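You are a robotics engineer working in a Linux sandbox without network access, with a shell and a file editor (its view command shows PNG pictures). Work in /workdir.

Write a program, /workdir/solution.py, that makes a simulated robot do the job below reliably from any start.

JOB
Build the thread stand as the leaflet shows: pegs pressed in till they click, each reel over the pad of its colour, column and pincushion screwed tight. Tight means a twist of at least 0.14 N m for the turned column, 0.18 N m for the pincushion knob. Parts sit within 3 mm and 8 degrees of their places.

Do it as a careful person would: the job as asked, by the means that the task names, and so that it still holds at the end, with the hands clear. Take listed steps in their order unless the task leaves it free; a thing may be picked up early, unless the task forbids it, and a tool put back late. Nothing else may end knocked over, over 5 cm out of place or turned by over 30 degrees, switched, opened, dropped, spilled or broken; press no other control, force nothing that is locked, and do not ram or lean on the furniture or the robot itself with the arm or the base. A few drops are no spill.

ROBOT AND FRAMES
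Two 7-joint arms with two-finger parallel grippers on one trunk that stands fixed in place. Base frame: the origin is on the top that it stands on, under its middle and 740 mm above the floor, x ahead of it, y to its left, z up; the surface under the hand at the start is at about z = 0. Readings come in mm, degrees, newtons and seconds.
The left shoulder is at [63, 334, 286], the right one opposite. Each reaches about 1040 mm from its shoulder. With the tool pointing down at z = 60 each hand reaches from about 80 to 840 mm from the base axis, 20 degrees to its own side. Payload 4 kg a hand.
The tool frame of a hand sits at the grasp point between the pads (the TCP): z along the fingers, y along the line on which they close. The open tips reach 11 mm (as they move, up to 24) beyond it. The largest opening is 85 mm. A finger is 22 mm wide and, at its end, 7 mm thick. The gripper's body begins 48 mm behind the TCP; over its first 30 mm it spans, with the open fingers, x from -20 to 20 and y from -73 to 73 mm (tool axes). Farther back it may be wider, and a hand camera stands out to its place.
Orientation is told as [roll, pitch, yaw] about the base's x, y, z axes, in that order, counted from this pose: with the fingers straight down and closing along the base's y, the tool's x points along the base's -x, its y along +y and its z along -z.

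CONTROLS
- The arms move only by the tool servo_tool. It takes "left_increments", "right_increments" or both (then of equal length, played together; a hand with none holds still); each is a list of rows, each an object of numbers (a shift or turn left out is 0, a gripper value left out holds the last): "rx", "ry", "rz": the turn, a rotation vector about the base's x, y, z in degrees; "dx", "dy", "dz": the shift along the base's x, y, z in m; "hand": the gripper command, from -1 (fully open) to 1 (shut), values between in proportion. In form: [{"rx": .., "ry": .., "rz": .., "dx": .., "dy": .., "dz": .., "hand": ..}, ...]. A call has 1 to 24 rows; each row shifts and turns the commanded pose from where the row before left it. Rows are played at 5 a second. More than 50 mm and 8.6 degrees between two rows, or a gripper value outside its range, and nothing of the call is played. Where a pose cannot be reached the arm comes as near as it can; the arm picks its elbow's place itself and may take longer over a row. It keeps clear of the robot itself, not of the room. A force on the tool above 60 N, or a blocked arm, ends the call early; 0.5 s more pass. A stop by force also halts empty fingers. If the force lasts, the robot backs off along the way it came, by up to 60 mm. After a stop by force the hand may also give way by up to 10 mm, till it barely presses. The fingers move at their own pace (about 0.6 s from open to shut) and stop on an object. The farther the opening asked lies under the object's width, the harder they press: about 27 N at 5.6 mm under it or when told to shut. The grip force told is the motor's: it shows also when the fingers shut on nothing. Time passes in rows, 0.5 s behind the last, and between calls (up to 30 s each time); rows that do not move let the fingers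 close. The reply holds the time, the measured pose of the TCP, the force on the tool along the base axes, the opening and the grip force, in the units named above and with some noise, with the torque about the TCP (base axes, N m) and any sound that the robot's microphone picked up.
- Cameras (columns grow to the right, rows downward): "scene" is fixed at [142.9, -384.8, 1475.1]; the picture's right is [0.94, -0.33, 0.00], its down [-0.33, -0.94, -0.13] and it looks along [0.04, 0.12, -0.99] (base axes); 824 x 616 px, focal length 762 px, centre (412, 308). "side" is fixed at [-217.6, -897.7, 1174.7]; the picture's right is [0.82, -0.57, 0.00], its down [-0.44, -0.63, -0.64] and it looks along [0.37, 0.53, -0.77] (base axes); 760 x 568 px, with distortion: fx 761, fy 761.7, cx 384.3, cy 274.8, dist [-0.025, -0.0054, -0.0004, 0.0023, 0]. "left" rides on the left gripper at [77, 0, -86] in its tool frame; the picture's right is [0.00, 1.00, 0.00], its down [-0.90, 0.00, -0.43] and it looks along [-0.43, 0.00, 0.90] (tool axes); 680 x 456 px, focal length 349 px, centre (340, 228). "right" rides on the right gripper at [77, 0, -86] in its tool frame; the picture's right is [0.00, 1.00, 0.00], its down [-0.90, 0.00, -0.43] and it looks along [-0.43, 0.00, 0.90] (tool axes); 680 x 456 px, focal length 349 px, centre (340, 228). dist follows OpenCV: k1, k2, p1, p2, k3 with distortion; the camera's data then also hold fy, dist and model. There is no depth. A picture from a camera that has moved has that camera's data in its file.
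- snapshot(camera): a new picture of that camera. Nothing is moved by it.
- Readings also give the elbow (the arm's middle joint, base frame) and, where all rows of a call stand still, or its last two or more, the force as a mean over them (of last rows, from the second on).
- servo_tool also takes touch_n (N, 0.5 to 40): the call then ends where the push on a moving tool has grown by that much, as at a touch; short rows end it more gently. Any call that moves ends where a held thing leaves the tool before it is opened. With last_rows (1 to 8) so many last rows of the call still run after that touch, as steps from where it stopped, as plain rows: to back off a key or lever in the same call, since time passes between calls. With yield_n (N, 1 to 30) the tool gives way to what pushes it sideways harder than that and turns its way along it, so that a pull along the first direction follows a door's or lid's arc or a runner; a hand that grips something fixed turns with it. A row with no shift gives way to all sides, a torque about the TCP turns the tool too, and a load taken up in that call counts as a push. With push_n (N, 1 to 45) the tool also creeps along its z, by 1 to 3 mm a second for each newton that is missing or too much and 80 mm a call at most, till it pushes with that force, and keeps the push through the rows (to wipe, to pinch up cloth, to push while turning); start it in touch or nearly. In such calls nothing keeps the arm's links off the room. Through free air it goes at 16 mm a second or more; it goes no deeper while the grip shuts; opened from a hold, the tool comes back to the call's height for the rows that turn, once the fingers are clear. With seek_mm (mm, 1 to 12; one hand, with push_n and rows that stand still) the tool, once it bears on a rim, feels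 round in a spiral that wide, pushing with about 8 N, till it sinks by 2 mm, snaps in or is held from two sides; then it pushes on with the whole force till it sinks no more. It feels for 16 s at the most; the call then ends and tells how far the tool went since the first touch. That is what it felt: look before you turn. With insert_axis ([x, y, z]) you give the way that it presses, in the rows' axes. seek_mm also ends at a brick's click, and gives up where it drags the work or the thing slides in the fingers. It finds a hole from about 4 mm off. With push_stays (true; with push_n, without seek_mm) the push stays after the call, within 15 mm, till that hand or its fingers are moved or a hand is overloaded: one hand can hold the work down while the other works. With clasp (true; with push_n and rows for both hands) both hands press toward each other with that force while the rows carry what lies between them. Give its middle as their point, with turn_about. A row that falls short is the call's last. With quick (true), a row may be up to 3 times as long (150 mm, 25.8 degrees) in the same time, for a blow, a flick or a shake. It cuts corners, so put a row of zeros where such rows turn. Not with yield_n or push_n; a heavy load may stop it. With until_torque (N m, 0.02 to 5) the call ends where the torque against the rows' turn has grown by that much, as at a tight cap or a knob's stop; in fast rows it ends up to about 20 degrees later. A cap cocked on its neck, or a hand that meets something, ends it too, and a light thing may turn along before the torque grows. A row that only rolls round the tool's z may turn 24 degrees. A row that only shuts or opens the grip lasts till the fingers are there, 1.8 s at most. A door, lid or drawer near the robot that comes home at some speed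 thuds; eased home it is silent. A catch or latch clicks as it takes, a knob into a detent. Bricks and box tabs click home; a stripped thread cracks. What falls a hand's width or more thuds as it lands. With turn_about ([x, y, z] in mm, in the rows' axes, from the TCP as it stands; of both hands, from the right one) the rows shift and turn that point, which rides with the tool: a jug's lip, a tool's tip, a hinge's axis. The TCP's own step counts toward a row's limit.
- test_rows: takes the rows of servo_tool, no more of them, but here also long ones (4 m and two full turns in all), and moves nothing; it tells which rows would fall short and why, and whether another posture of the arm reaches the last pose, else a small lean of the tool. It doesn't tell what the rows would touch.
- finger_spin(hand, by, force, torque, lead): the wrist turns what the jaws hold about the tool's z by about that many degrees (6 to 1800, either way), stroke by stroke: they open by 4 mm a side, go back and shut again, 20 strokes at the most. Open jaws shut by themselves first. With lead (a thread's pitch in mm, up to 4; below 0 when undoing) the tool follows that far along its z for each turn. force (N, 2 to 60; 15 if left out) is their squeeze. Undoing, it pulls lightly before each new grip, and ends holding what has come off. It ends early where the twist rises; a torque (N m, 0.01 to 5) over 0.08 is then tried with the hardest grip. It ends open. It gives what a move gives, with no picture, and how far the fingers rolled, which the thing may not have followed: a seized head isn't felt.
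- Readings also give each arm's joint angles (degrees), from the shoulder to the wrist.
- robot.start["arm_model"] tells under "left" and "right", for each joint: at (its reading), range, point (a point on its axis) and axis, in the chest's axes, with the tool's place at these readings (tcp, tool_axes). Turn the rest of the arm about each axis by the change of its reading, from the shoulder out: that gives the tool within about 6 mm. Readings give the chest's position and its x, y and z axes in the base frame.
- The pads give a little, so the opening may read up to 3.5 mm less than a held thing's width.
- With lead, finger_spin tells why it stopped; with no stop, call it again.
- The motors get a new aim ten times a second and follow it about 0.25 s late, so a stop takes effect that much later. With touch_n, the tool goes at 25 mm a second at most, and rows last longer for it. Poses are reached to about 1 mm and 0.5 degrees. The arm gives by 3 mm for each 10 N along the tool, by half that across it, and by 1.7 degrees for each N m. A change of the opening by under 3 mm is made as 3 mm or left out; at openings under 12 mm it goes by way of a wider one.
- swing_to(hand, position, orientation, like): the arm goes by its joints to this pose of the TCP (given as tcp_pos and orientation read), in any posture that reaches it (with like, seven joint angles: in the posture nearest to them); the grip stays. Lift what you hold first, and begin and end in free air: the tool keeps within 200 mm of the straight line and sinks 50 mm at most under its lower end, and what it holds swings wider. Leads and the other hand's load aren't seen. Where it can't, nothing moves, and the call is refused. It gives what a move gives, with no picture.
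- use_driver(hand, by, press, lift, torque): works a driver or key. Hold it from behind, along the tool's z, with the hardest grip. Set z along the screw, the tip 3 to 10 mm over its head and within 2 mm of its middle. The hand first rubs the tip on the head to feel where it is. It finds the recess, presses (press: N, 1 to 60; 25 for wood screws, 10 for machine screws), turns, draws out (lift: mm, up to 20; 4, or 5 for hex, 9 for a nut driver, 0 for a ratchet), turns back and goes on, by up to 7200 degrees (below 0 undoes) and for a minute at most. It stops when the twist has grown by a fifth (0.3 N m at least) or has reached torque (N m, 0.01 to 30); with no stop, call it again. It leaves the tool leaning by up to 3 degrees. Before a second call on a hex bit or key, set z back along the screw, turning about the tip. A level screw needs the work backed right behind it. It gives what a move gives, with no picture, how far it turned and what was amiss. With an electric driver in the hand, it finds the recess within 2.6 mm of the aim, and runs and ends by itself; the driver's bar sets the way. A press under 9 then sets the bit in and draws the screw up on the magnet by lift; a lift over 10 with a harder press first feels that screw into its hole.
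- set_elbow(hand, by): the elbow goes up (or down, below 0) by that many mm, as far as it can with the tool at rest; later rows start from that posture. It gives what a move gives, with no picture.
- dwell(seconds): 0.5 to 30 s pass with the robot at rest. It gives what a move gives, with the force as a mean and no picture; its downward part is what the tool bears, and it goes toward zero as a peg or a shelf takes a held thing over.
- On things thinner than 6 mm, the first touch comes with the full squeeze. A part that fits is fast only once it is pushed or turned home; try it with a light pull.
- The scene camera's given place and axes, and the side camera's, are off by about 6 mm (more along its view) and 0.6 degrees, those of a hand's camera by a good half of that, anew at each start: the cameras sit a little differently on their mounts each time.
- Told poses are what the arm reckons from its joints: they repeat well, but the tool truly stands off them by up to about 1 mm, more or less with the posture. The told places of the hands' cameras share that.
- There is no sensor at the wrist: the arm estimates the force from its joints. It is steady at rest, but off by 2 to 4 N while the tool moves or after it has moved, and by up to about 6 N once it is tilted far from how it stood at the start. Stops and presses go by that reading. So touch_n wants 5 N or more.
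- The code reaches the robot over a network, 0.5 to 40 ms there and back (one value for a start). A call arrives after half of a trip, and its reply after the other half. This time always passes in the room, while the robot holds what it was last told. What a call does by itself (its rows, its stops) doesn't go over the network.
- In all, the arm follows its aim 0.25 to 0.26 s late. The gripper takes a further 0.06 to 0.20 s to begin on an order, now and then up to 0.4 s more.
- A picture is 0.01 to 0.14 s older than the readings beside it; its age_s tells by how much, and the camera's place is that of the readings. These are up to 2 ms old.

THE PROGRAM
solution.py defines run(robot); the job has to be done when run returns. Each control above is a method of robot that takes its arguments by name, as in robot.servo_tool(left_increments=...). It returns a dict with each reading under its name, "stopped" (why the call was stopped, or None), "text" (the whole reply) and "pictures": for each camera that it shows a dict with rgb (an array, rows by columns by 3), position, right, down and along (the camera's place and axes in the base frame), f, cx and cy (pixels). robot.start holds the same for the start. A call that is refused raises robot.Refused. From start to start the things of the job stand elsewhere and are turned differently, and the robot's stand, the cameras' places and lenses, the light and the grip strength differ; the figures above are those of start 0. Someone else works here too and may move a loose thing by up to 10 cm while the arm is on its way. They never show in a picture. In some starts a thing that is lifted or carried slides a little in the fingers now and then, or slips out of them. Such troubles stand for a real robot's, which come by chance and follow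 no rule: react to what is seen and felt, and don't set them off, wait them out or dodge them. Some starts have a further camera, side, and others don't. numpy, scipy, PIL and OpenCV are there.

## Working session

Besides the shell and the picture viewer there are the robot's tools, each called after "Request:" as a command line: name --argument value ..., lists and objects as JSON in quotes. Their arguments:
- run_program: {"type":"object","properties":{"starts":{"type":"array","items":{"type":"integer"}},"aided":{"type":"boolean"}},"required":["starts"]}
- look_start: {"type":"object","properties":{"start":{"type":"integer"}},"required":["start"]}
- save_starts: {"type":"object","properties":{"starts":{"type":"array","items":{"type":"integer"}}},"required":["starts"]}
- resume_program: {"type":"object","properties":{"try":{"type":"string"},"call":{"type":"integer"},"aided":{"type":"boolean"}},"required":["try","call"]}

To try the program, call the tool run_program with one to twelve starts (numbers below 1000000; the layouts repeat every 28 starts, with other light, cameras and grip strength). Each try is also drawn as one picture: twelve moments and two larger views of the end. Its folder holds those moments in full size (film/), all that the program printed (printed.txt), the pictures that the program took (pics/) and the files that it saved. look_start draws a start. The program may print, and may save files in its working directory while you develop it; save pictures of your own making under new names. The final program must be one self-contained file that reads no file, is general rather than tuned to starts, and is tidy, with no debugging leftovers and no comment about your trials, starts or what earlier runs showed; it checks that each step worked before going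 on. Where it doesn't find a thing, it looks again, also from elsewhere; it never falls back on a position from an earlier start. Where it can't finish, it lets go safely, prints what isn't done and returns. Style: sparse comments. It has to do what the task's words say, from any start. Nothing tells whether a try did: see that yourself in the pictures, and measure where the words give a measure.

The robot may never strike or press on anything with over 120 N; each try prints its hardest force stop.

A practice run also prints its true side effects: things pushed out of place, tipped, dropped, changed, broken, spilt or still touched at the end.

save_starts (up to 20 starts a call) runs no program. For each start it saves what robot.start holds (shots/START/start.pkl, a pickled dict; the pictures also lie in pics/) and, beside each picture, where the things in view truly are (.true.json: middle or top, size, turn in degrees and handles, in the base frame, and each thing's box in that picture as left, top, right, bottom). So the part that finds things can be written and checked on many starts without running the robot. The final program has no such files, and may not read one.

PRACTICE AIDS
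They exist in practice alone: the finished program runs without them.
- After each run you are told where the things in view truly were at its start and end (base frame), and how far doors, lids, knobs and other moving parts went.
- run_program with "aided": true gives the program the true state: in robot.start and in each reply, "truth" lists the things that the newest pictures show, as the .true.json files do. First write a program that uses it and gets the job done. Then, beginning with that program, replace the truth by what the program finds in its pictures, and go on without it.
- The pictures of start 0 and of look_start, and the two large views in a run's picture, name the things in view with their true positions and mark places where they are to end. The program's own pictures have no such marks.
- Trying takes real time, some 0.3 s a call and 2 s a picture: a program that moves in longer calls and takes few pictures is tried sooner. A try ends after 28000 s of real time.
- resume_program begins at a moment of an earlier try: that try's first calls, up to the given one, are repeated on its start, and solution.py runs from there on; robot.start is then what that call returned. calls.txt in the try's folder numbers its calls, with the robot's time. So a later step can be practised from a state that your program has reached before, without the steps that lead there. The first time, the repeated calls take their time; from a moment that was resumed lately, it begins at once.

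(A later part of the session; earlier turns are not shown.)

```bash
cd /workdir; ls; ls dev; wc -l dev/p*.py; cat dev/mk.sh; ls runs | tail -5
```

```text
dev
dev_bak1
my
pics
runs
shots
solution.py
start0
base0.py
collect.py
colours.pkl
data.py
dbg.py
dropped.pkl
drops.py
e1.py
e2.py
e3.py
e4.py
e5.py
e6.py
ed.py
f1.out
f2.out
fake.py
final.py
inject.py
lib.py
meas.py
mk.sh
mont.py
o1
o2
ortho.py
p1_geom.py
p2a_view.py
p2b_find.py
p2c_scene.py
p3_arm.py
p4_plan.py
p5_job.py
pr.sh
s1.py
shapefit.py
show.sh
t0.py
t1.py
t10.py
t11.py
t12.py
t13.py
t14.py
t15.py
t16.py
t17.py
t18.py
t19.py
t2.py
t20.py
t21.py
t22.py
t23.py
t24.py
t25.py
t26.py
t3.py
t4.py
t5.py
t6.out
t6.py
t7.py
t8.py
t9.py
t_plan.py
truthlib.py
worlds.pkl
  229 dev/p1_geom.py
  158 dev/p2a_view.py
  366 dev/p2b_find.py
  140 dev/p2c_scene.py
  242 dev/p3_arm.py
  248 dev/p4_plan.py
  555 dev/p5_job.py
 1938 total
#!/bin/bash
cd /workdir/dev; cat p1_geom.py p3_arm.py p2a_view.py p2b_find.py p2c_scene.py p4_plan.py p5_job.py > final.py
if [ "$1" = final ]; then cp final.py ../solution.py; else cat final.py dbg.py > ../solution.py; fi
python -m pyflakes ../solution.py 2>/dev/null || python -c "compile(open('../solution.py').read(),'s','exec')"; wc -l ../solution.py
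015_start95
015_start96
015_start97
015_start98
015_start99
```

```bash
cd /workdir/dev; cat p1_geom.py p3_arm.py
```

```text
"""Builds the thread stand: five pegs, five reels, the column, the pin dish and the pincushion knob.

Lengths are in mm, angles in degrees. Every part is a solid of revolution, placed by the middle of its
underside (base) and its axis. A pose of a hand is a pair (TCP position, matrix of the tool's axes).
"""
import collections
import copy
import itertools

import cv2
import numpy as np
from scipy import ndimage
from scipy.optimize import linear_sum_assignment
from scipy.spatial.transform import Rotation

UP, SIDEWAYS = np.array([0.0, 0.0, 1.0]), np.array([0.0, 1.0, 0.0])
LEVEL = np.diag([-1.0, 1.0, -1.0])
DOWNWARD = np.diag([1.0, -1.0, -1.0])

COLOURS = ('red', 'yellow', 'green', 'blue', 'white')
BOARD_TOP = 8.0
FOOT_RADIUS, FOOT_TOP, STUD_TOP = 78.0, 22.0, 35.0
PAD_CIRCLE, PAD_TOP = 55.0, 32.0
PITCH = 1.25

# log red/green, log blue/green and log brightness over the table's; then the spreads of saturation, hue and brightness
MATERIALS = {
    'table': (-0.08, 0.00, -0.05, 0.02, 0.02, 0.30), 'tray': (-0.13, 0.15, 0.10, 0.025, 0.02, 0.30),
    'wood': (0.18, -0.30, -0.10, 0.06, 0.03, 0.35), 'walnut': (0.15, -0.02, -0.75, 0.11, 0.09, 0.30),
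    'brass': (0.22, -0.80, -0.15, 0.22, 0.06, 0.45), 'steel': (0.00, 0.03, -0.05, 0.04, 0.04, 0.40),
    'hole': (0.20, -0.30, -1.60, 0.40, 0.35, 0.50), 'red': (0.72, -0.06, -0.70, 0.24, 0.07, 0.35),
    'yellow': (0.20, -0.85, -0.50, 0.25, 0.05, 0.35), 'green': (-0.30, -0.40, -0.80, 0.16, 0.10, 0.35),
    'blue': (-0.18, 0.45, -0.80, 0.14, 0.09, 0.38), 'white': (0.04, -0.06, -0.10, 0.05, 0.03, 0.35),
    'red pad': (0.82, 0.00, -0.25, 0.18, 0.03, 0.25), 'yellow pad': (0.17, -0.93, 0.08, 0.22, 0.04, 0.20),
    'green pad': (-0.43, -0.39, -0.35, 0.13, 0.04, 0.25), 'blue pad': (-0.28, 0.52, -0.25, 0.11, 0.04, 0.22),
    'white pad': (0.00, 0.00, 0.38, 0.025, 0.025, 0.18)}


class Trouble(Exception):
    """A step did not work, but may on another attempt."""


class Stopped(Trouble):
    """An arm met something where free air was expected."""


class GiveUp(Exception):
    """The job cannot be finished."""


def unit(v):
    return v / np.linalg.norm(v, axis=-1, keepdims=True)


def about(axis, degrees):
    return Rotation.from_rotvec(np.multiply.outer(degrees, axis), degrees=True).as_matrix()


def rotvec(R):
    return Rotation.from_matrix(R).as_rotvec(degrees=True)


def angle(a, b):
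    return np.degrees(np.arccos(np.clip(np.dot(a, b), -1, 1)))


def wrap(degrees):
    return (degrees + 180) % 360 - 180


def heading(v):
    return np.degrees(np.arctan2(v[..., 1], v[..., 0]))


def flat(degrees):
    a = np.radians(degrees)
    return np.stack([np.cos(a), np.sin(a), np.zeros_like(a)], -1)


def gap(a, b):
    return np.linalg.norm((np.asarray(a) - b)[..., :2], axis=-1)


def frame(axis):
    """Axes whose z is the given one and whose y is level."""
    y = np.cross(UP, axis)
    y = unit(y) if np.linalg.norm(y) > 1e-6 else SIDEWAYS
    return np.column_stack([np.cross(y, axis), y, axis])


def align(a, b):
    """The smallest turn that takes direction a to direction b."""
    n = np.cross(a, b)
    return about(unit(n), angle(a, b)) if np.linalg.norm(n) > 1e-9 else np.eye(3)


class Shape:
    """Outline: (radius, height, material up to the next corner), from the underside out, up and in.

    key: the material to search for; lies: its tilt when on its side; seats: heights at which the pads can take it,
    the usual one first; width: what the jaws then read; leans: how far the tool may lean from its axis when upright.
    """

    def __init__(self, outline, key=None, lies=None, seats=(), width=None, leans=(0,)):
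        self.corners = np.array([c[:2] for c in outline], float)
        self.materials = [c[2] for c in outline[:-1]]
        self.radius, self.height = self.corners.max(0)
        self.key, self.lies = key, lies
        self.seats, self.width, self.leans = seats, width, leans
        self.reversible = np.allclose(self.corners[::-1] * [1, -1] + [0, self.height], self.corners)
        slopes = heading(np.diff(self.corners, axis=0))
        self.rims = [corner for i, corner in enumerate(self.corners[1:-1])
                     if wrap(slopes[i + 1] - slopes[i]) > 38 or self.materials[i] != self.materials[i + 1]]
        self.cloud = self.surface(7.0)[0]
        self.patches = self.surface(np.clip(self.radius / 4, 3.0, 10.0))
        self.section = np.zeros((int(self.height * 5) + 5, int(self.radius * 5) + 5), np.uint8)
        cv2.fillPoly(self.section, [np.round(self.corners * 5 + [0, 1]).astype(np.int32)], 1)
        self.section = cv2.erode(self.section, np.ones((3, 3), np.uint8)).astype(bool)

    def endwise(self):
        """The same shape, as the jaws take it by its two ends."""
        shape = copy.copy(self)
        shape.width = self.height
        return shape

    def contains(self, local):
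        rows, columns = self.section.shape
        return self.section[np.clip(local[..., 2] * 5 + 1.5, 0, rows - 1).astype(int),
                            np.minimum(np.hypot(local[..., 0], local[..., 1]) * 5 + 0.5, columns - 1).astype(int)]

    def surface(self, step):
        """Points, normals, areas and material numbers, about a step apart."""
        out = []
        for i, (a, b) in enumerate(zip(self.corners, self.corners[1:])):
            length = np.linalg.norm(b - a)
            rings = int(np.ceil(length / step))
            out_r, out_z = (b - a)[::-1] * [1, -1] / length
            for k in range(rings):
                r, z = a + (b - a) * (k + 0.5) / rings
                n = max(6, int(2 * np.pi * r / step))
                ring = flat((np.arange(n) + k % 2 / 2) * 360 / n)
                out.append((ring * r + UP * z, ring * out_r + UP * out_z, np.full(n, 2 * np.pi * r * length / rings / n),
                            np.full(n, list(MATERIALS).index(self.materials[i]))))
        return [np.concatenate(column) for column in zip(*out)]


def reel_shape(colour):
    return Shape([(0, 0.8, 'hole'), (4.3, 0.8, 'wood'), (16, 0, 'wood'), (16, 5, 'wood'), (14.8, 5, colour), (14.8, 41, 'wood'),
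                  (16, 41, 'wood'), (16, 46, 'wood'), (4.3, 45.2, 'hole'), (0, 45.2, None)],
                 key=colour, lies=90.0, seats=(32, 23, 39), width=32, leans=(0, 10, 20, 30, 45, 60))


PEG = Shape([(0, 0, 'wood'), (2.8, 0, 'wood'), (4, 1.2, 'wood'), (4, 66.8, 'wood'), (2.8, 68, 'wood'), (0, 68, None)],
            key='wood', lies=90.0, seats=(54, 34, 41, 47, 61), width=8, leans=(0, 10, 20, 30, 40))
SOCKET = Shape([(0, 0, 'wood'), (9.5, 0, 'wood'), (9.5, 16, 'wood'), (5.1, 16, 'hole'), (0, 16, None)])
COLUMN = Shape([(0, 0, 'walnut'), (11.8, 0, 'walnut'), (11.8, 16, 'walnut'), (8.8, 22, 'walnut'), (8.8, 45, 'walnut'),
                (12.2, 52, 'walnut'), (12.2, 85, 'walnut'), (3.9, 85, 'steel'), (3.9, 109, 'steel'), (0, 109, None)],
               key='walnut', lies=90.0, seats=(72, 58, 65, 80, 8), width=24.7, leans=(0, 10, 20, 30))
DISH = Shape([(0, 0, 'hole'), (4.1, 0, 'brass'), (48, 0, 'brass'), (48, 9, 'brass'), (45, 9, 'brass'), (45, 3, 'brass'),
              (12, 3, 'brass'), (12, 16, 'brass'), (4.1, 16, 'hole'), (0, 16, None)],
             key='brass', seats=(12,), width=24, leans=(0, 8, 15))
KNOB = Shape([(0, 0, 'walnut'), (14.7, 0, 'walnut'), (14.7, 12, 'walnut'), (17.6, 12, 'walnut'), (17.6, 21.5, 'red'),
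              (23.2, 33, 'red'), (19.8, 45, 'red'), (9.5, 49.5, 'red'), (0, 50, None)],
             key='red', lies=76.0, seats=(35,), width=46, leans=(0, 10, 20))
DISC = Shape([(0, 0, 'walnut'), (77.6, 0, 'walnut'), (77.6, 18.5, 'walnut'), (71, FOOT_TOP, 'walnut'), (3.9, FOOT_TOP, 'steel'),
              (3.9, STUD_TOP, 'steel'), (0, STUD_TOP, None)], key='walnut')
REELS = {c: reel_shape(c) for c in COLOURS}
PADS = {c: Shape([(0, 0, c), (19.6, 0, c), (19.6, 10, c + ' pad'), (4.1, 9.2, 'hole'), (0, 9.2, None)]) for c in COLOURS}


class Thing:
    def __init__(self, name, shape, base, axis=UP):
        self.name, self.shape = name, shape
        self.base, self.axis = np.array(base, float), np.array(axis, float)

    def at(self, base, axis=None):
        return Thing(self.name, self.shape, base, self.axis if axis is None else axis)

    def carried(self, pose):
        return self.at(pose[0] + pose[1] @ self.base, pose[1] @ self.axis)

    def relative(self, pose):
        return self.at((self.base - pose[0]) @ pose[1], self.axis @ pose[1])

    def flipped(self):
        return self.at(self.top, -self.axis)

    @property
    def top(self):
        return self.base + self.axis * self.shape.height

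    @property
    def middle(self):
        return self.base + self.axis * self.shape.height / 2

    @property
    def tilt(self):
        return angle(self.axis, UP)

    def cloud(self):
        return self.base + self.shape.cloud @ frame(self.axis).T

    def hides(self, points, eye):
        """Which of the points lie behind this thing, seen from the eye."""
        axes = frame(self.axis)
        local, rays = (points - self.base) @ axes, unit(eye - points) @ axes
        reach = np.hypot(self.shape.radius, self.shape.height / 2)
        offset = UP * self.shape.height / 2 - local
        nearest = (offset * rays).sum(1)
        hidden = ((offset ** 2).sum(1) - nearest ** 2 < reach ** 2) & (nearest > -reach)
        steps = np.maximum(nearest[hidden] - reach, 0.8)[:, None] + np.arange(0, 2 * reach, 1.5)
        hidden[hidden] = self.shape.contains(local[hidden, None] + rays[hidden, None] * steps[..., None]).any(1)
        return hidden


class Foot:
    """The foot's middle on the table and the heading of its first pad."""

    def __init__(self, base, turn):
        self.base, self.turn = np.array(base, float), turn

    def place(self, colour=None):
        if colour is None:
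            return self.base.copy()
        return self.base + PAD_CIRCLE * flat(self.turn + 72.0 * COLOURS.index(colour))

    def pieces(self):
        pads = [Thing(c + ' pad', PADS[c], self.place(c) + UP * FOOT_TOP) for c in COLOURS]
        return [Thing('foot', DISC, self.base)] + pads


# ---------------------------------------------------------------- arms

UPPER_ARM, FOREARM, WRIST = 420.8, 314.3, 309.5
JAW_SPAN = 85.0


def tip_reach(opening):
    """How far the fingertips lie beyond the TCP."""
    return np.sqrt(57.0 ** 2 - (opening / 2 - 5.5) ** 2) - 33.0


def hand_boxes(opening, closing_to=None):
    """Low and high corners, in tool axes with y mirrored, of the room that fingers, body and camera take."""
    closing_to = opening if closing_to is None else closing_to
    inner, outer, tip, back = closing_to / 2, opening / 2, tip_reach(closing_to), tip_reach(opening)
    boxes = np.array([[-11, inner, back - 18, 11, outer + 8, tip],
                      [-12, inner, back - 40, 12, outer + 16, back - 18],
                      [-20, inner, -50, 20, outer + 31, back - 40],
                      [-20, 0, -78, 20, max(outer + 31, 60), -48],
                      [-44, 0, -130, 44, 62, -78],
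                      [-47, 0, -350, 47, 47, -130],
                      [30, 0, -122, 105, 25, -66],
                      [30, 0, -205, 85, 50, -140]], float)
    return boxes[:, :3], boxes[:, 3:]


def box_corners(box):
    low, high = np.asarray(box)[..., None, :]
    return low + np.array(list(itertools.product((0, 1), repeat=3))) * (high - low)


def box_distance(points, boxes):
    """Distance of points in tool axes to each box."""
    q = np.concatenate([points[:, :1], np.abs(points[:, 1:2]), points[:, 2:]], 1)[:, None]
    return np.linalg.norm(np.maximum(np.maximum(boxes[0] - q, q - boxes[1]), 0), axis=2)


def upright(point, turn):
    """The pose with the fingers straight down and the camera toward the given heading."""
    return np.array(point, float), about(UP, float(turn)) @ DOWNWARD


def tube(a, b, radius, step=18.0):
    a, b = np.array(a, float), np.array(b, float)
    ring = flat(np.linspace(0, 360, int(6.3 * radius / step), endpoint=False)) @ frame(unit(b - a)).T * radius
    line = np.linspace(a, b, int(np.linalg.norm(b - a) / step) + 2)
    return (line[:, None] + ring).reshape(-1, 3)


def trunk(arms):
    """The robot's fixed parts, as convex clouds."""
    plate = np.mgrid[-110:76:15.4, -30:31:15, 85:131:15].reshape(3, -1).T
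    posts = [tube(arm.shoulder * [1, 1, 0], arm.shoulder + UP * 50, 52) for arm in arms]
    return posts + [tube([0, 0, 0], [0, 0, 85], 48), plate, tube([0, 0, 130], [-150, 0, 800], 24)]


class Link:
    """The robot's calls, with its newest readings and whether a click has been heard."""

    def __init__(self, robot):
        self.robot, self.now, self.clicked = robot, dict(robot.start), False

    def call(self, name, **arguments):
        reply = getattr(self.robot, name)(**arguments)
        self.now.update(reply)
        self.clicked |= any(line.startswith('heard') and ('snap' in line or 'click' in line) for line in reply['text'].splitlines())
        return reply


class Arm:
    def __init__(self, link, name):
        self.link, self.name = link, name
        self.side = 1 if name == 'left' else -1
        chest = np.array(link.now['chest position'])
        self.shoulder = np.append(link.now['arm_model'][name]['point'][0][:2], 0) + chest
        self.aim = self.pose
        self.opening = self.read('width')
        self.held = None
        self.parked = False

    def read(self, what):
        return np.array(self.link.now[f'{self.name}_{what}'], float)

    @property
    def pose(self):
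        return self.read('tcp_pos'), Rotation.from_euler('xyz', self.read('orientation'), degrees=True).as_matrix() @ LEVEL

    def posture(self, p, R):
        """Joint angles with the elbow straight up, and where the elbow and wrist then lie."""
        wrist = p - WRIST * R[..., 2]
        w = wrist - self.shoulder
        r, d = np.hypot(w[..., 0], w[..., 1]), np.linalg.norm(w, axis=-1)
        bend = 180 - np.degrees(np.arccos(np.clip((UPPER_ARM ** 2 + FOREARM ** 2 - d ** 2) / (2 * UPPER_ARM * FOREARM), -1, 1)))
        lean = np.degrees(np.arctan2(r, w[..., 2]) - np.arccos(np.clip((UPPER_ARM ** 2 + d ** 2 - FOREARM ** 2) / (2 * UPPER_ARM * d), -1, 1)))
        turn = about(UP, heading(w))
        M = np.swapaxes(turn @ about(SIDEWAYS, lean + bend), -1, -2) @ R
        q5, q7 = heading(M[..., 2]), wrap(np.degrees(np.arctan2(M[..., 2, 1], -M[..., 2, 0])) - 180)
        q6 = np.degrees(np.arccos(np.clip(M[..., 2, 2], -1, 1)))
        s = self.side
        joints = np.stack([-s * heading(w), lean, 0 * lean, bend, s * q5, q6, s * q7], -1)
        return joints, self.shoulder + UPPER_ARM * (turn @ about(SIDEWAYS, lean))[..., 2], wrist

    def body(self, pose=None):
        """Upper arm, forearm, wrist and hand as convex clouds, at a pose or as they are now."""
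        p, R = pose or self.pose
        _, elbow, wrist = self.posture(p, R)
        elbow = elbow if pose else self.read('elbow')
        hand = np.mgrid[-45:106:15, -60:61:15, -205:25:19].reshape(3, -1).T
        hand = hand[(hand[:, 0] < 25) | (hand[:, 2] < -65)]
        return [tube(self.shoulder, elbow, 55), tube(elbow, wrist, 55), tube(wrist, p - 130 * R[:, 2], 50), p + hand @ R.T]

    def strain(self, p, R):
        """A cost that grows toward the joints' limits and is infinite beyond them."""
        q, _, wrist = self.posture(p, R)
        slack = np.stack([140 - abs(q[..., 0]), q[..., 1] + 25, 143 - q[..., 3], q[..., 3] - 18, 110 - abs(q[..., 4]),
                          q[..., 5] - 10, 113 - q[..., 5], 165 - abs(q[..., 6]), gap(wrist, self.shoulder) / 4 - 25], -1)
        scale = np.array([20, 10, 5, 10, 30, 8, 8, 25, 10])
        return np.where(slack.min(-1) > 0, np.exp(-np.maximum(slack, 0) / scale).sum(-1), np.inf)

    def polar(self, pose):
        """The wrist's distance and heading from the shoulder, the TCP's height, the tool's two tilts and its roll."""
        p, R = pose
        w = p - WRIST * R[:, 2] - self.shoulder
        local = about(UP, -heading(w)) @ R
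        tilt = align(-UP, local[:, 2])
        return np.array([np.hypot(*w[:2]), heading(w), p[2], *rotvec(tilt)[:2], heading((tilt.T @ local)[:, 0])])

    def from_polar(self, v):
        R = about(UP, v[1]) @ Rotation.from_rotvec([v[3], v[4], 0], degrees=True).as_matrix() @ about(UP, v[5]) @ DOWNWARD
        p = self.shoulder + v[0] * flat(v[1]) + WRIST * R[:, 2]
        return np.array([p[0], p[1], v[2]]), R

    def arc(self, a, b):
        """Poses from a to b along which the wrist goes round the shoulder and no joint winds up."""
        def between(t):
            v = start + (end - start) * t
            half = np.radians(np.clip(end[1] - start[1], -140, 140)) / 2
            v[0] = max(v[0] * np.cos(half) / np.cos((2 * t - 1) * half), min(v[0], 280))
            return self.from_polar(v)

        start, end = self.polar(a), self.polar(b)
        fine = [between(t) for t in np.linspace(0, 1, 13)]
        steps = [max(np.linalg.norm(q[0] - p[0]) / 42, np.linalg.norm(rotvec(q[1] @ p[1].T)) / 7.5, 1e-6) for p, q in zip(fine, fine[1:])]
        count = np.cumsum([0] + steps)
        marks = np.linspace(0, count[-1], int(np.ceil(count[-1])) + 1)[1:]
        return [between(t) for t in np.interp(marks, count, np.linspace(0, 1, 13))]

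    @staticmethod
    def line(a, b, step=45.0, turn=8.0):
        shift, spin = b[0] - a[0], rotvec(b[1] @ a[1].T)
        n = int(np.ceil(max(np.linalg.norm(shift) / step, np.linalg.norm(spin) / turn, 1e-6)))
        return [(a[0] + shift * k / n, Rotation.from_rotvec(spin * k / n, degrees=True).as_matrix() @ a[1]) for k in range(1, n + 1)]

    def rows(self, poses):
        return [dict(zip(('dx', 'dy', 'dz', 'rx', 'ry', 'rz'), map(float, [*(b[0] - a[0]) / 1000, *rotvec(b[1] @ a[1].T)])))
                for a, b in zip([self.aim] + poses, poses)]

    def can_follow(self, poses):
        keys = [poses[i] for i in np.unique(np.linspace(0, len(poses) - 1, 24).round().astype(int))]
        try:
            return 'fall short' not in self.link.call('test_rows', **{self.name + '_increments': self.rows(keys)})['text']
        except self.link.robot.Refused:
            return False

    def follow(self, poses, opening=None, **options):
        """Plays the poses; returns why it stopped early, or None."""
        self.parked = False
        poses = [pose for a, b in zip([self.aim] + poses, poses) for pose in self.line(a, b, 49.0, 8.4)]
        for i in range(0, len(poses), 24):
            rows = self.rows(poses[i:i + 24])
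            if opening is not None:
                self.opening = opening
                rows[0]['hand'] = float(np.clip(1 - 2 * opening / JAW_SPAN, -1, 1))
            stopped = self.link.call('servo_tool', **{self.name + '_increments': rows}, **options)['stopped']
            self.aim = self.pose if stopped or 'push_n' in options else poses[i:i + 24][-1]
            if stopped:
                return stopped
        return None

    def travel(self, poses, opening=None):
        """Goes through free air and comes to rest."""
        stopped = self.follow(poses + poses[-1:], opening)
        if stopped:
            raise Stopped(f'the {self.name} arm {stopped.split(";")[0]}')
        miss = np.linalg.norm(self.pose[0] - poses[-1][0])
        if miss > 2.5 or np.linalg.norm(rotvec(self.pose[1] @ poses[-1][1].T)) > 1.5:
            self.aim = self.pose
            if miss > 25 or self.follow(self.line(self.aim, poses[-1]) + poses[-1:]) or np.linalg.norm(self.pose[0] - poses[-1][0]) > 4:
                self.aim = self.pose
                raise Trouble(f'the {self.name} arm fell short')

    def shifted(self, by):
        return self.aim[0] + by, self.aim[1]

    def settle(self, pose, point, within=0.3):
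        """Trims the aim until a point fixed in the tool is measured to lie where it would at the pose."""
        for _ in range(3):
            p, R = self.pose
            miss = pose[0] + pose[1] @ point - p - R @ point
            if np.linalg.norm(miss * [1, 1, 0.4]) < within:
                return
            self.follow([self.shifted(np.clip(miss, -6, 6))])

    def jaws(self, opening):
        self.follow([self.aim], opening)
        for _ in range(2):
            if abs(self.read('width') - opening) < 2.5 or (opening == 0 and self.read('grasp_force') > 12):
                break
            self.follow([self.aim] * 2)
        return float(self.read('width'))

    @staticmethod
    def grips(shape, width):
        return shape.width - (6 if shape is KNOB else 4) < width < shape.width + 3

    def spin(self, **arguments):
        reply = self.link.call('finger_spin', hand=self.name, **arguments)
        self.aim, self.opening = self.pose, float(self.read('width'))
        return reply

    def swing(self, pose):
        """Takes the pose with the elbow up, whatever the posture was."""
        self.link.call('swing_to', hand=self.name, position=pose[0].tolist(), like=self.posture(*pose)[0].tolist(),
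                       orientation=Rotation.from_matrix(pose[1] @ LEVEL).as_euler('xyz', degrees=True).tolist())
        self.aim = pose if np.linalg.norm(self.pose[0] - pose[0]) < 2.5 else self.pose

    def unwind(self):
        """Rolls the hand back from the end of its range."""
        p, R = self.aim
        roll = self.read('joint angles')[6]
        if abs(roll) > 120:
            self.follow([(p, R @ about(UP, -self.side * roll * share)) for share in (0.35, 0.7, 0.7)])

    def straighten(self):
        """Brings the elbow back up, since it drifts as the arm moves."""
        drift = abs(self.read('joint angles') - self.posture(*self.aim)[0]).max()
        if drift > 30 and self.aim[0][2] > 215 and not self.held:
            self.swing(self.aim)
        elif 30 < drift < 85:
            self.link.call('set_elbow', hand=self.name, by=200)
```

```bash
cd /workdir/dev; cat p2a_view.py; cat p2c_scene.py
```

```text
# ---------------------------------------------------------------- cameras

class Eye:
    """What is learnt about a hand's camera: how it sits off its told place, and its colour cast."""

    def __init__(self):
        self.trim = np.zeros(6)
        self.tints = np.zeros((160, 160))
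        self.level = np.log(125.0)


class View:
    """A hand camera's picture. Its maps (clear, labels, odds) have half the picture's size."""

    def __init__(self, picture, eye, pose, opening, bodies):
        self.picture, self.eye, self.pose, self.opening = picture, eye, pose, opening
        self.rgb = picture['rgb']
        self.size = np.array(self.rgb.shape[1::-1])
        self.told = np.column_stack([picture[k] for k in ('right', 'down', 'along')])
        fingers = [pose[0] + box_corners(corners) @ pose[1].T for corners in self.hand()]
        self.clear = ~self.silhouette(fingers + bodies, 3)
        self.clear[[0, -1]] = self.clear[:, [0, -1]] = False
        self.labels = self.odds = None

    def silhouette(self, bodies, border):
        mask = np.zeros(self.size[::-1] // 2, np.uint8)
        for body in bodies:
            body = body[(body - self.picture['position']) @ self.told[:, 2] > 10]
            if len(body) > 2:
                cv2.fillConvexPoly(mask, cv2.convexHull((self.project(body) // 2).astype(np.int32)), 1)
        return cv2.dilate(mask, np.ones((border, border), np.uint8)).astype(bool)

    def hand(self):
        low, high = hand_boxes(self.opening)
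        return [np.array([a, b]) * [1, side, 1] for a, b in zip(low[:4], high[:4]) for side in (1, -1)]

    def camera(self, trim=0.0):
        trim = self.eye.trim + trim
        return self.picture['position'] + self.told @ trim[:3], self.told @ Rotation.from_rotvec(trim[3:], degrees=True).as_matrix()

    def project(self, points, trim=0.0):
        place, axes = self.camera(trim)
        q, lens = (points - place) @ axes, self.picture
        x, y = (np.clip(q[..., i] / np.maximum(q[..., 2], 1), -5, 5) for i in (0, 1))
        if lens.get('dist') is not None:
            k1, k2, p1, p2, k3 = lens['dist']
            r2 = np.minimum(x * x + y * y, 2)
            k = 1 + r2 * (k1 + r2 * (k2 + r2 * k3))
            x, y = x * k + 2 * p1 * x * y + p2 * (r2 + 2 * x * x), y * k + p1 * (r2 + 2 * y * y) + 2 * p2 * x * y
        return np.stack([x * lens['f'] + lens['cx'] - 0.5, y * lens.get('fy', lens['f']) + lens['cy'] - 0.5], -1)

    def below(self, height):
        """Where each pixel's ray meets a level plane."""
        place, axes = self.camera()
        rows, columns = 2 * np.indices(self.clear.shape, np.float32) + 1
        lens = self.picture
        rays = np.dstack([columns - lens['cx'], rows - lens['cy'], 0 * rows + lens['f']]) @ axes.T.astype(np.float32)
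        return place.astype(np.float32) + rays * np.float32(place[2] - height) / np.maximum(-rays[..., 2:], 1)

    def cells(self, uv):
        """The maps' rows and columns at these picture points."""
        return tuple(np.moveaxis(np.clip((uv + 0.5) // 2, 0, self.size // 2 - 1).astype(int), -1, 0)[::-1])

    def sees(self, points, things):
        """Which points are in the picture and hidden by neither the hand nor the things."""
        place = self.camera()[0]
        uv = self.project(points)
        seen = ((uv > 4) & (uv < self.size - 5)).all(1)
        start, rays = (place - self.pose[0]) @ self.pose[1], (points - place) @ self.pose[1]
        for corners in self.hand():
            cuts = (corners[:, None] - start) / np.where(abs(rays) < 1e-9, 1e-9, rays)
            enter, leave = cuts.min(0).max(1), cuts.max(0).min(1)
            seen &= ~((enter < leave) & (enter < 1) & (leave > 0))
        for thing in things:
            if seen.any():
                seen[seen] = ~thing.hides(points[seen], place)
        return seen

    def edges(self, uv, normals, reach):
        """Contrast along each normal, in steps of half a pixel."""
        steps = np.arange(-reach - 1, reach + 1.01, 0.5)
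        across = normals[:, ::-1] * [1, -1]
        lines = (uv[:, None, None] + across[:, None, None] * np.array([-1.0, 0, 1])[:, None, None]
                 + normals[:, None, None] * steps[:, None]).astype(np.float32)
        colours = cv2.remap(self.rgb, lines.reshape(len(uv), -1, 2), None, cv2.INTER_CUBIC, borderMode=cv2.BORDER_REPLICATE)
        colours = colours.reshape(len(uv), 3, -1, 3).mean(1) @ np.array([[1 / 3, 1.3, 0], [1 / 3, -1.3, -1.3], [1 / 3, 0, 1.3]])
        change = colours[:, 4:] - colours[:, :-4]
        return steps[2:-2], np.linalg.norm(change, axis=2) / (colours[..., 0].mean(1, keepdims=True) + 25)


def contour(thing, place, step):
    """Points and tangents of the rims and of the outline, seen from a place."""
    axes, shape = frame(thing.axis), thing.shape
    eye = (place - thing.base) @ axes
    points, tangents = [], []
    for r, z in shape.rims:
        n = int(np.clip(2 * np.pi * r / step, 10, 72))
        turns = (np.arange(n) + 0.5) * 360 / n
        points.append(flat(turns) * r + UP * z)
        tangents.append(flat(turns + 90))
    for a, b in zip(shape.corners, shape.corners[1:]):
        dr, dz = b - a
        cosine = (a[0] + dr / dz * (eye[2] - a[1])) / max(np.hypot(*eye[:2]), 1e-6) if dz > 2 else 1
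        if abs(cosine) < 0.97:
            n = int(np.ceil(dz / step))
            r, z = (a + (b - a) * ((np.arange(n) + 0.5) / n)[:, None]).T
            for out in flat(heading(eye) + np.degrees(np.arccos(cosine)) * np.array([1, -1])):
                points.append(out * r[:, None] + UP * z[:, None])
                tangents.append(np.tile(unit(out * dr + UP * dz), (n, 1)))
    return thing.base + np.concatenate(points) @ axes.T, np.concatenate(tangents) @ axes.T


def fit(build, spread, views, others=(), slack=3.0, trimmed=False):
    """Moves the things that build(x) gives until their contours lie on the pictures' edges.

    x starts at zero with the given spread; if trimmed, its last six numbers adjust the camera.
    Returns x, its uncertainty, and the share of the contours that found an edge.
    """
    spread = np.array(spread, float)
    x, nudges = np.zeros(len(spread)), np.diag(np.full(len(spread), 0.05))
    for width in slack * np.array([1, 0.7, 0.45, 0.3, 0, 0]):
        variants = [(build(v), v[-6:] if trimmed else 0.0) for v in [x, *(x + nudges)]]
        things, trim = variants[0]
        found = []
        for view in views:
            place = view.camera(trim)[0]
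            scale = view.picture['f'] / np.linalg.norm(things[0].middle - place)
            lines = [contour(thing, place, 5 / scale) for thing in things]
            points, tangents = (np.concatenate(column) for column in zip(*lines))
            seen = view.sees(points, [*things, *others])
            if seen.sum() < 8:
                continue
            uv = np.array([view.project(np.concatenate([new.base + (line[0] - old.base) @ align(old.axis, new.axis).T
                                                        for line, old, new in zip(lines, things, moved)])[seen], shift)
                           for moved, shift in variants])
            normals = unit(view.project(points[seen] + tangents[seen] * 0.2, trim) - uv[0])[:, ::-1] * [1, -1]
            blur = max(width * scale, 1.0)
            steps, contrast = view.edges(uv[0], normals, np.ceil(2 * blur) + 1)
            inner = contrast[:, 1:-1]
            peaks = (inner >= contrast[:, :-2]) & (inner >= contrast[:, 2:])
            best = (peaks * np.sqrt(inner) * np.exp(-0.5 * (steps[1:-1] / blur) ** 2)).argmax(1) + 1
            before, at, after = (contrast[np.arange(len(best)), best + k] for k in (-1, 0, 1))
            miss = steps[best] + 0.25 * np.clip((after - before) / np.maximum(2 * at - before - after, 1e-6), -1, 1)
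            strength = np.clip((at - 0.04) / 0.15, 0, 1) * peaks.any(1)
            found.append((((uv[1:] - uv[0]) * normals).sum(2).T / 0.05, miss, strength, np.full(len(miss), 0.6 * blur)))
        if not found:
            return x, spread, 0.0
        slopes, miss, strength, scatter = (np.concatenate(column) for column in zip(*found))
        change = np.zeros(len(x))
        for _ in range(4):
            weights = strength / (scatter ** 2 + (miss - slopes @ change) ** 2) / 3
            firmness = slopes.T @ (slopes * weights[:, None]) + np.diag(spread ** -2)
            change = np.linalg.solve(firmness, slopes.T @ (weights * miss) - x / spread ** 2)
        x = x + change
    support = np.mean(np.minimum(2 * strength, 1) * (abs(miss - slopes @ change) < 1.0))
    return x, np.sqrt(np.diag(np.linalg.inv(firmness))), support


# ---------------------------------------------------------------- the scene

class Step:
    """A part and its pad (None: the middle); the heights at which it enters, comes to rest and is home."""

    def __init__(self, name, shape, pad, entry, rest, home=None, twist=None):
        self.name, self.shape, self.pad = name, shape, pad
        self.entry, self.rest, self.home, self.twist = entry, rest, home or rest, twist

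    def __str__(self):
        return f'peg in the {self.pad} pad' if self.shape is PEG else self.name

    def on(self, foot, height):
        return Thing(self.name, self.shape, foot.place(self.pad) + UP * height)


# The leaflet's order; within a stage it is free.
STAGES = ([Step('peg', PEG, c, PAD_TOP, FOOT_TOP) for c in COLOURS],
          [Step(c + ' reel', REELS[c], c, 90.0, PAD_TOP) for c in COLOURS],
          [Step('column', COLUMN, None, STUD_TOP, 27.0, FOOT_TOP, twist=0.25)],
          [Step('dish', DISH, None, 131.0, 107.0)],
          [Step('knob', KNOB, None, 131.0, 130.0, 123.0, twist=0.35)])
STEPS = [step for stage in STAGES for step in stage]


class Scene:
    """Where things are believed to be. A loose part is a list: the part, then its socket if it has one."""

    def __init__(self):
        self.ground = self.foot = None
        self.loose, self.sockets, self.mounted = [], [], {}

    def stand(self, foot=None, without=None):
        foot = foot or self.foot
        return foot.pieces() + [step.on(foot, height) for step, height in self.mounted.items() if step is not without]

    def things(self, without=None):
        everything = self.stand() + self.sockets + [thing for part in self.loose for thing in part]
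        return [thing for thing in everything if thing is not without]

    def near(self, thing, reach=170):
        return [other for other in self.things(thing) if gap(other.middle, thing.middle) < reach]

    def find_foot(self, views):
        """Checks the foot where it was, or else looks for it everywhere."""
        def confirmed(foot):
            chosen = best_views(views, foot.base + UP * PAD_TOP, [])
            for slack in (7.0, 3.0):
                foot, support, _ = self.fitted_foot(foot, chosen, slack=slack)
            if support > 0.55 and likeness(self.stand(foot), chosen, self.ground)[0] > 0.7:
                self.foot = foot
            return self.foot is foot

        if self.foot and confirmed(self.foot):
            return True
        postures = [self.stand(Foot([0, 0, 0], turn)) for turn in np.arange(0, 360, 10.0)]
        for place in seeds(DISC, views, self.ground, [], 15)[:2]:
            for _ in range(3 if self.mounted else 1):
                chosen = best_views(views, place + UP * PAD_TOP, [])
                things = best_posture(postures, place, chosen, self.ground, []) if chosen else postures[0]
                place = things[0].base
            if chosen and confirmed(Foot(place, heading(things[1].base - place))):
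                return True
        return False

    def fitted_foot(self, foot, views, others=(), slack=4.0, trimmed=False, without=None):
        """The foot fitted to the views, the support for it, and the change to the camera's trim."""
        def moved(x):
            return Foot(foot.base + [x[0], x[1], 0], foot.turn + x[2])

        spread = [slack] * 3 + [3, 3, 7, 0.35, 0.35, 0.35] * trimmed
        x, _, support = fit(lambda x: self.stand(moved(x), without), spread, views, others, slack, trimmed)
        return moved(x), support, x[3:]

    def fit_foot(self, view, others, without=None):
        """Corrects the foot's place from a close view; False if it is not there."""
        foot, support, _ = self.fitted_foot(self.foot, [view], others, without=without)
        if support < 0.75:
            for shift in flat(np.arange(4) * 90.0) * 6:
                other = self.fitted_foot(Foot(self.foot.base + shift, self.foot.turn), [view], others, without=without)
                foot, support = other[:2] if other[1] > support + 0.04 else (foot, support)
        if support > 0.55:
            self.foot = foot
        return support > 0.55

    def open_steps(self):
        """The steps of the first unfinished stage whose parts are not on the stand."""
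        return next(filter(None, ([step for step in stage if step not in self.mounted] for stage in STAGES)), [])

    def seats(self, sockets, wanted):
        """For each socket and each open place of the stand, the parts that may stand in it."""
        yield from ([[Thing('peg', PEG, socket.base), socket]] for socket in sockets if 'peg' in wanted)
        shapes = {step.name: step.shape for step in self.open_steps()}
        for step in self.open_steps():
            yield [[Thing(name, shape, step.on(self.foot, step.rest + (shape is PEG)).base)] for name, shape in shapes.items()]

    def find_parts(self, views, wanted):
        """Looks for the loose parts of the wanted names, the plainly placed ones first; returns their sightings."""
        sockets = self.sockets + [socket for part in self.loose for socket in part[1:]]
        found, known, wanted, ground = [], self.stand(), list(wanted), self.ground

        def keep(new):
            for sighting in list(new):
                if sighting.part.name in wanted:
                    wanted.remove(sighting.part.name)
                    found.append(sighting)
                    known.extend(sighting.things)
                    explain(sighting.things, views, ground)

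        for view in views:
            view.odds = None
        for options in self.seats(sockets, wanted):
            chosen, near = surroundings(options[0][0].top, views, known)
            there = [Sighting(things, chosen, ground, near, seated=True) for things in options if chosen]
            keep(sighting for sighting in sorted(there, key=lambda sighting: -sighting.like)[:1] if sighting.clear)
        explain(self.stand() + sockets, views, ground)
        for thorough in (False, True):
            for name, shape in (('dish', DISH), ('knob', KNOB), ('column', COLUMN)):
                keep(sightings(name, shape, views, ground, known, 3 if thorough else 6, thorough) if name in wanted else [])
            keep(sort_reels([c for c in COLOURS if c + ' reel' in wanted], views, ground, known, thorough))
            for _ in range(wanted.count('peg') if thorough else int('peg' in wanted)):
                pegs = sightings('peg', PEG, views, ground, known, 4 if thorough else 10, thorough)
                keep(pegs[:1] if thorough else pegs)
        self.loose = [sighting.things for sighting in found]
        self.sockets = [socket for socket in sockets if all(gap(socket.base, t.base) > 15 for t in known if t.shape is SOCKET)]
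        return found

    def adopt(self):
        """Counts a loose part that stands in its own place as put there; a peg is fitted anew, for its click."""
        for step, part in itertools.product(self.open_steps(), list(self.loose)):
            thing = part[0]
            if (thing.name == step.name and step.shape is not PEG and thing.tilt < 8
                    and gap(thing.base, self.foot.place(step.pad)) < 4 and thing.base[2] < max(step.entry - 3, step.rest + 3)):
                self.mounted[step] = max(thing.base[2], step.home)
                self.loose.remove(part)

    def on_foot(self, thing):
        return gap(thing.cloud(), self.foot.base).min() < FOOT_RADIUS - 5
```

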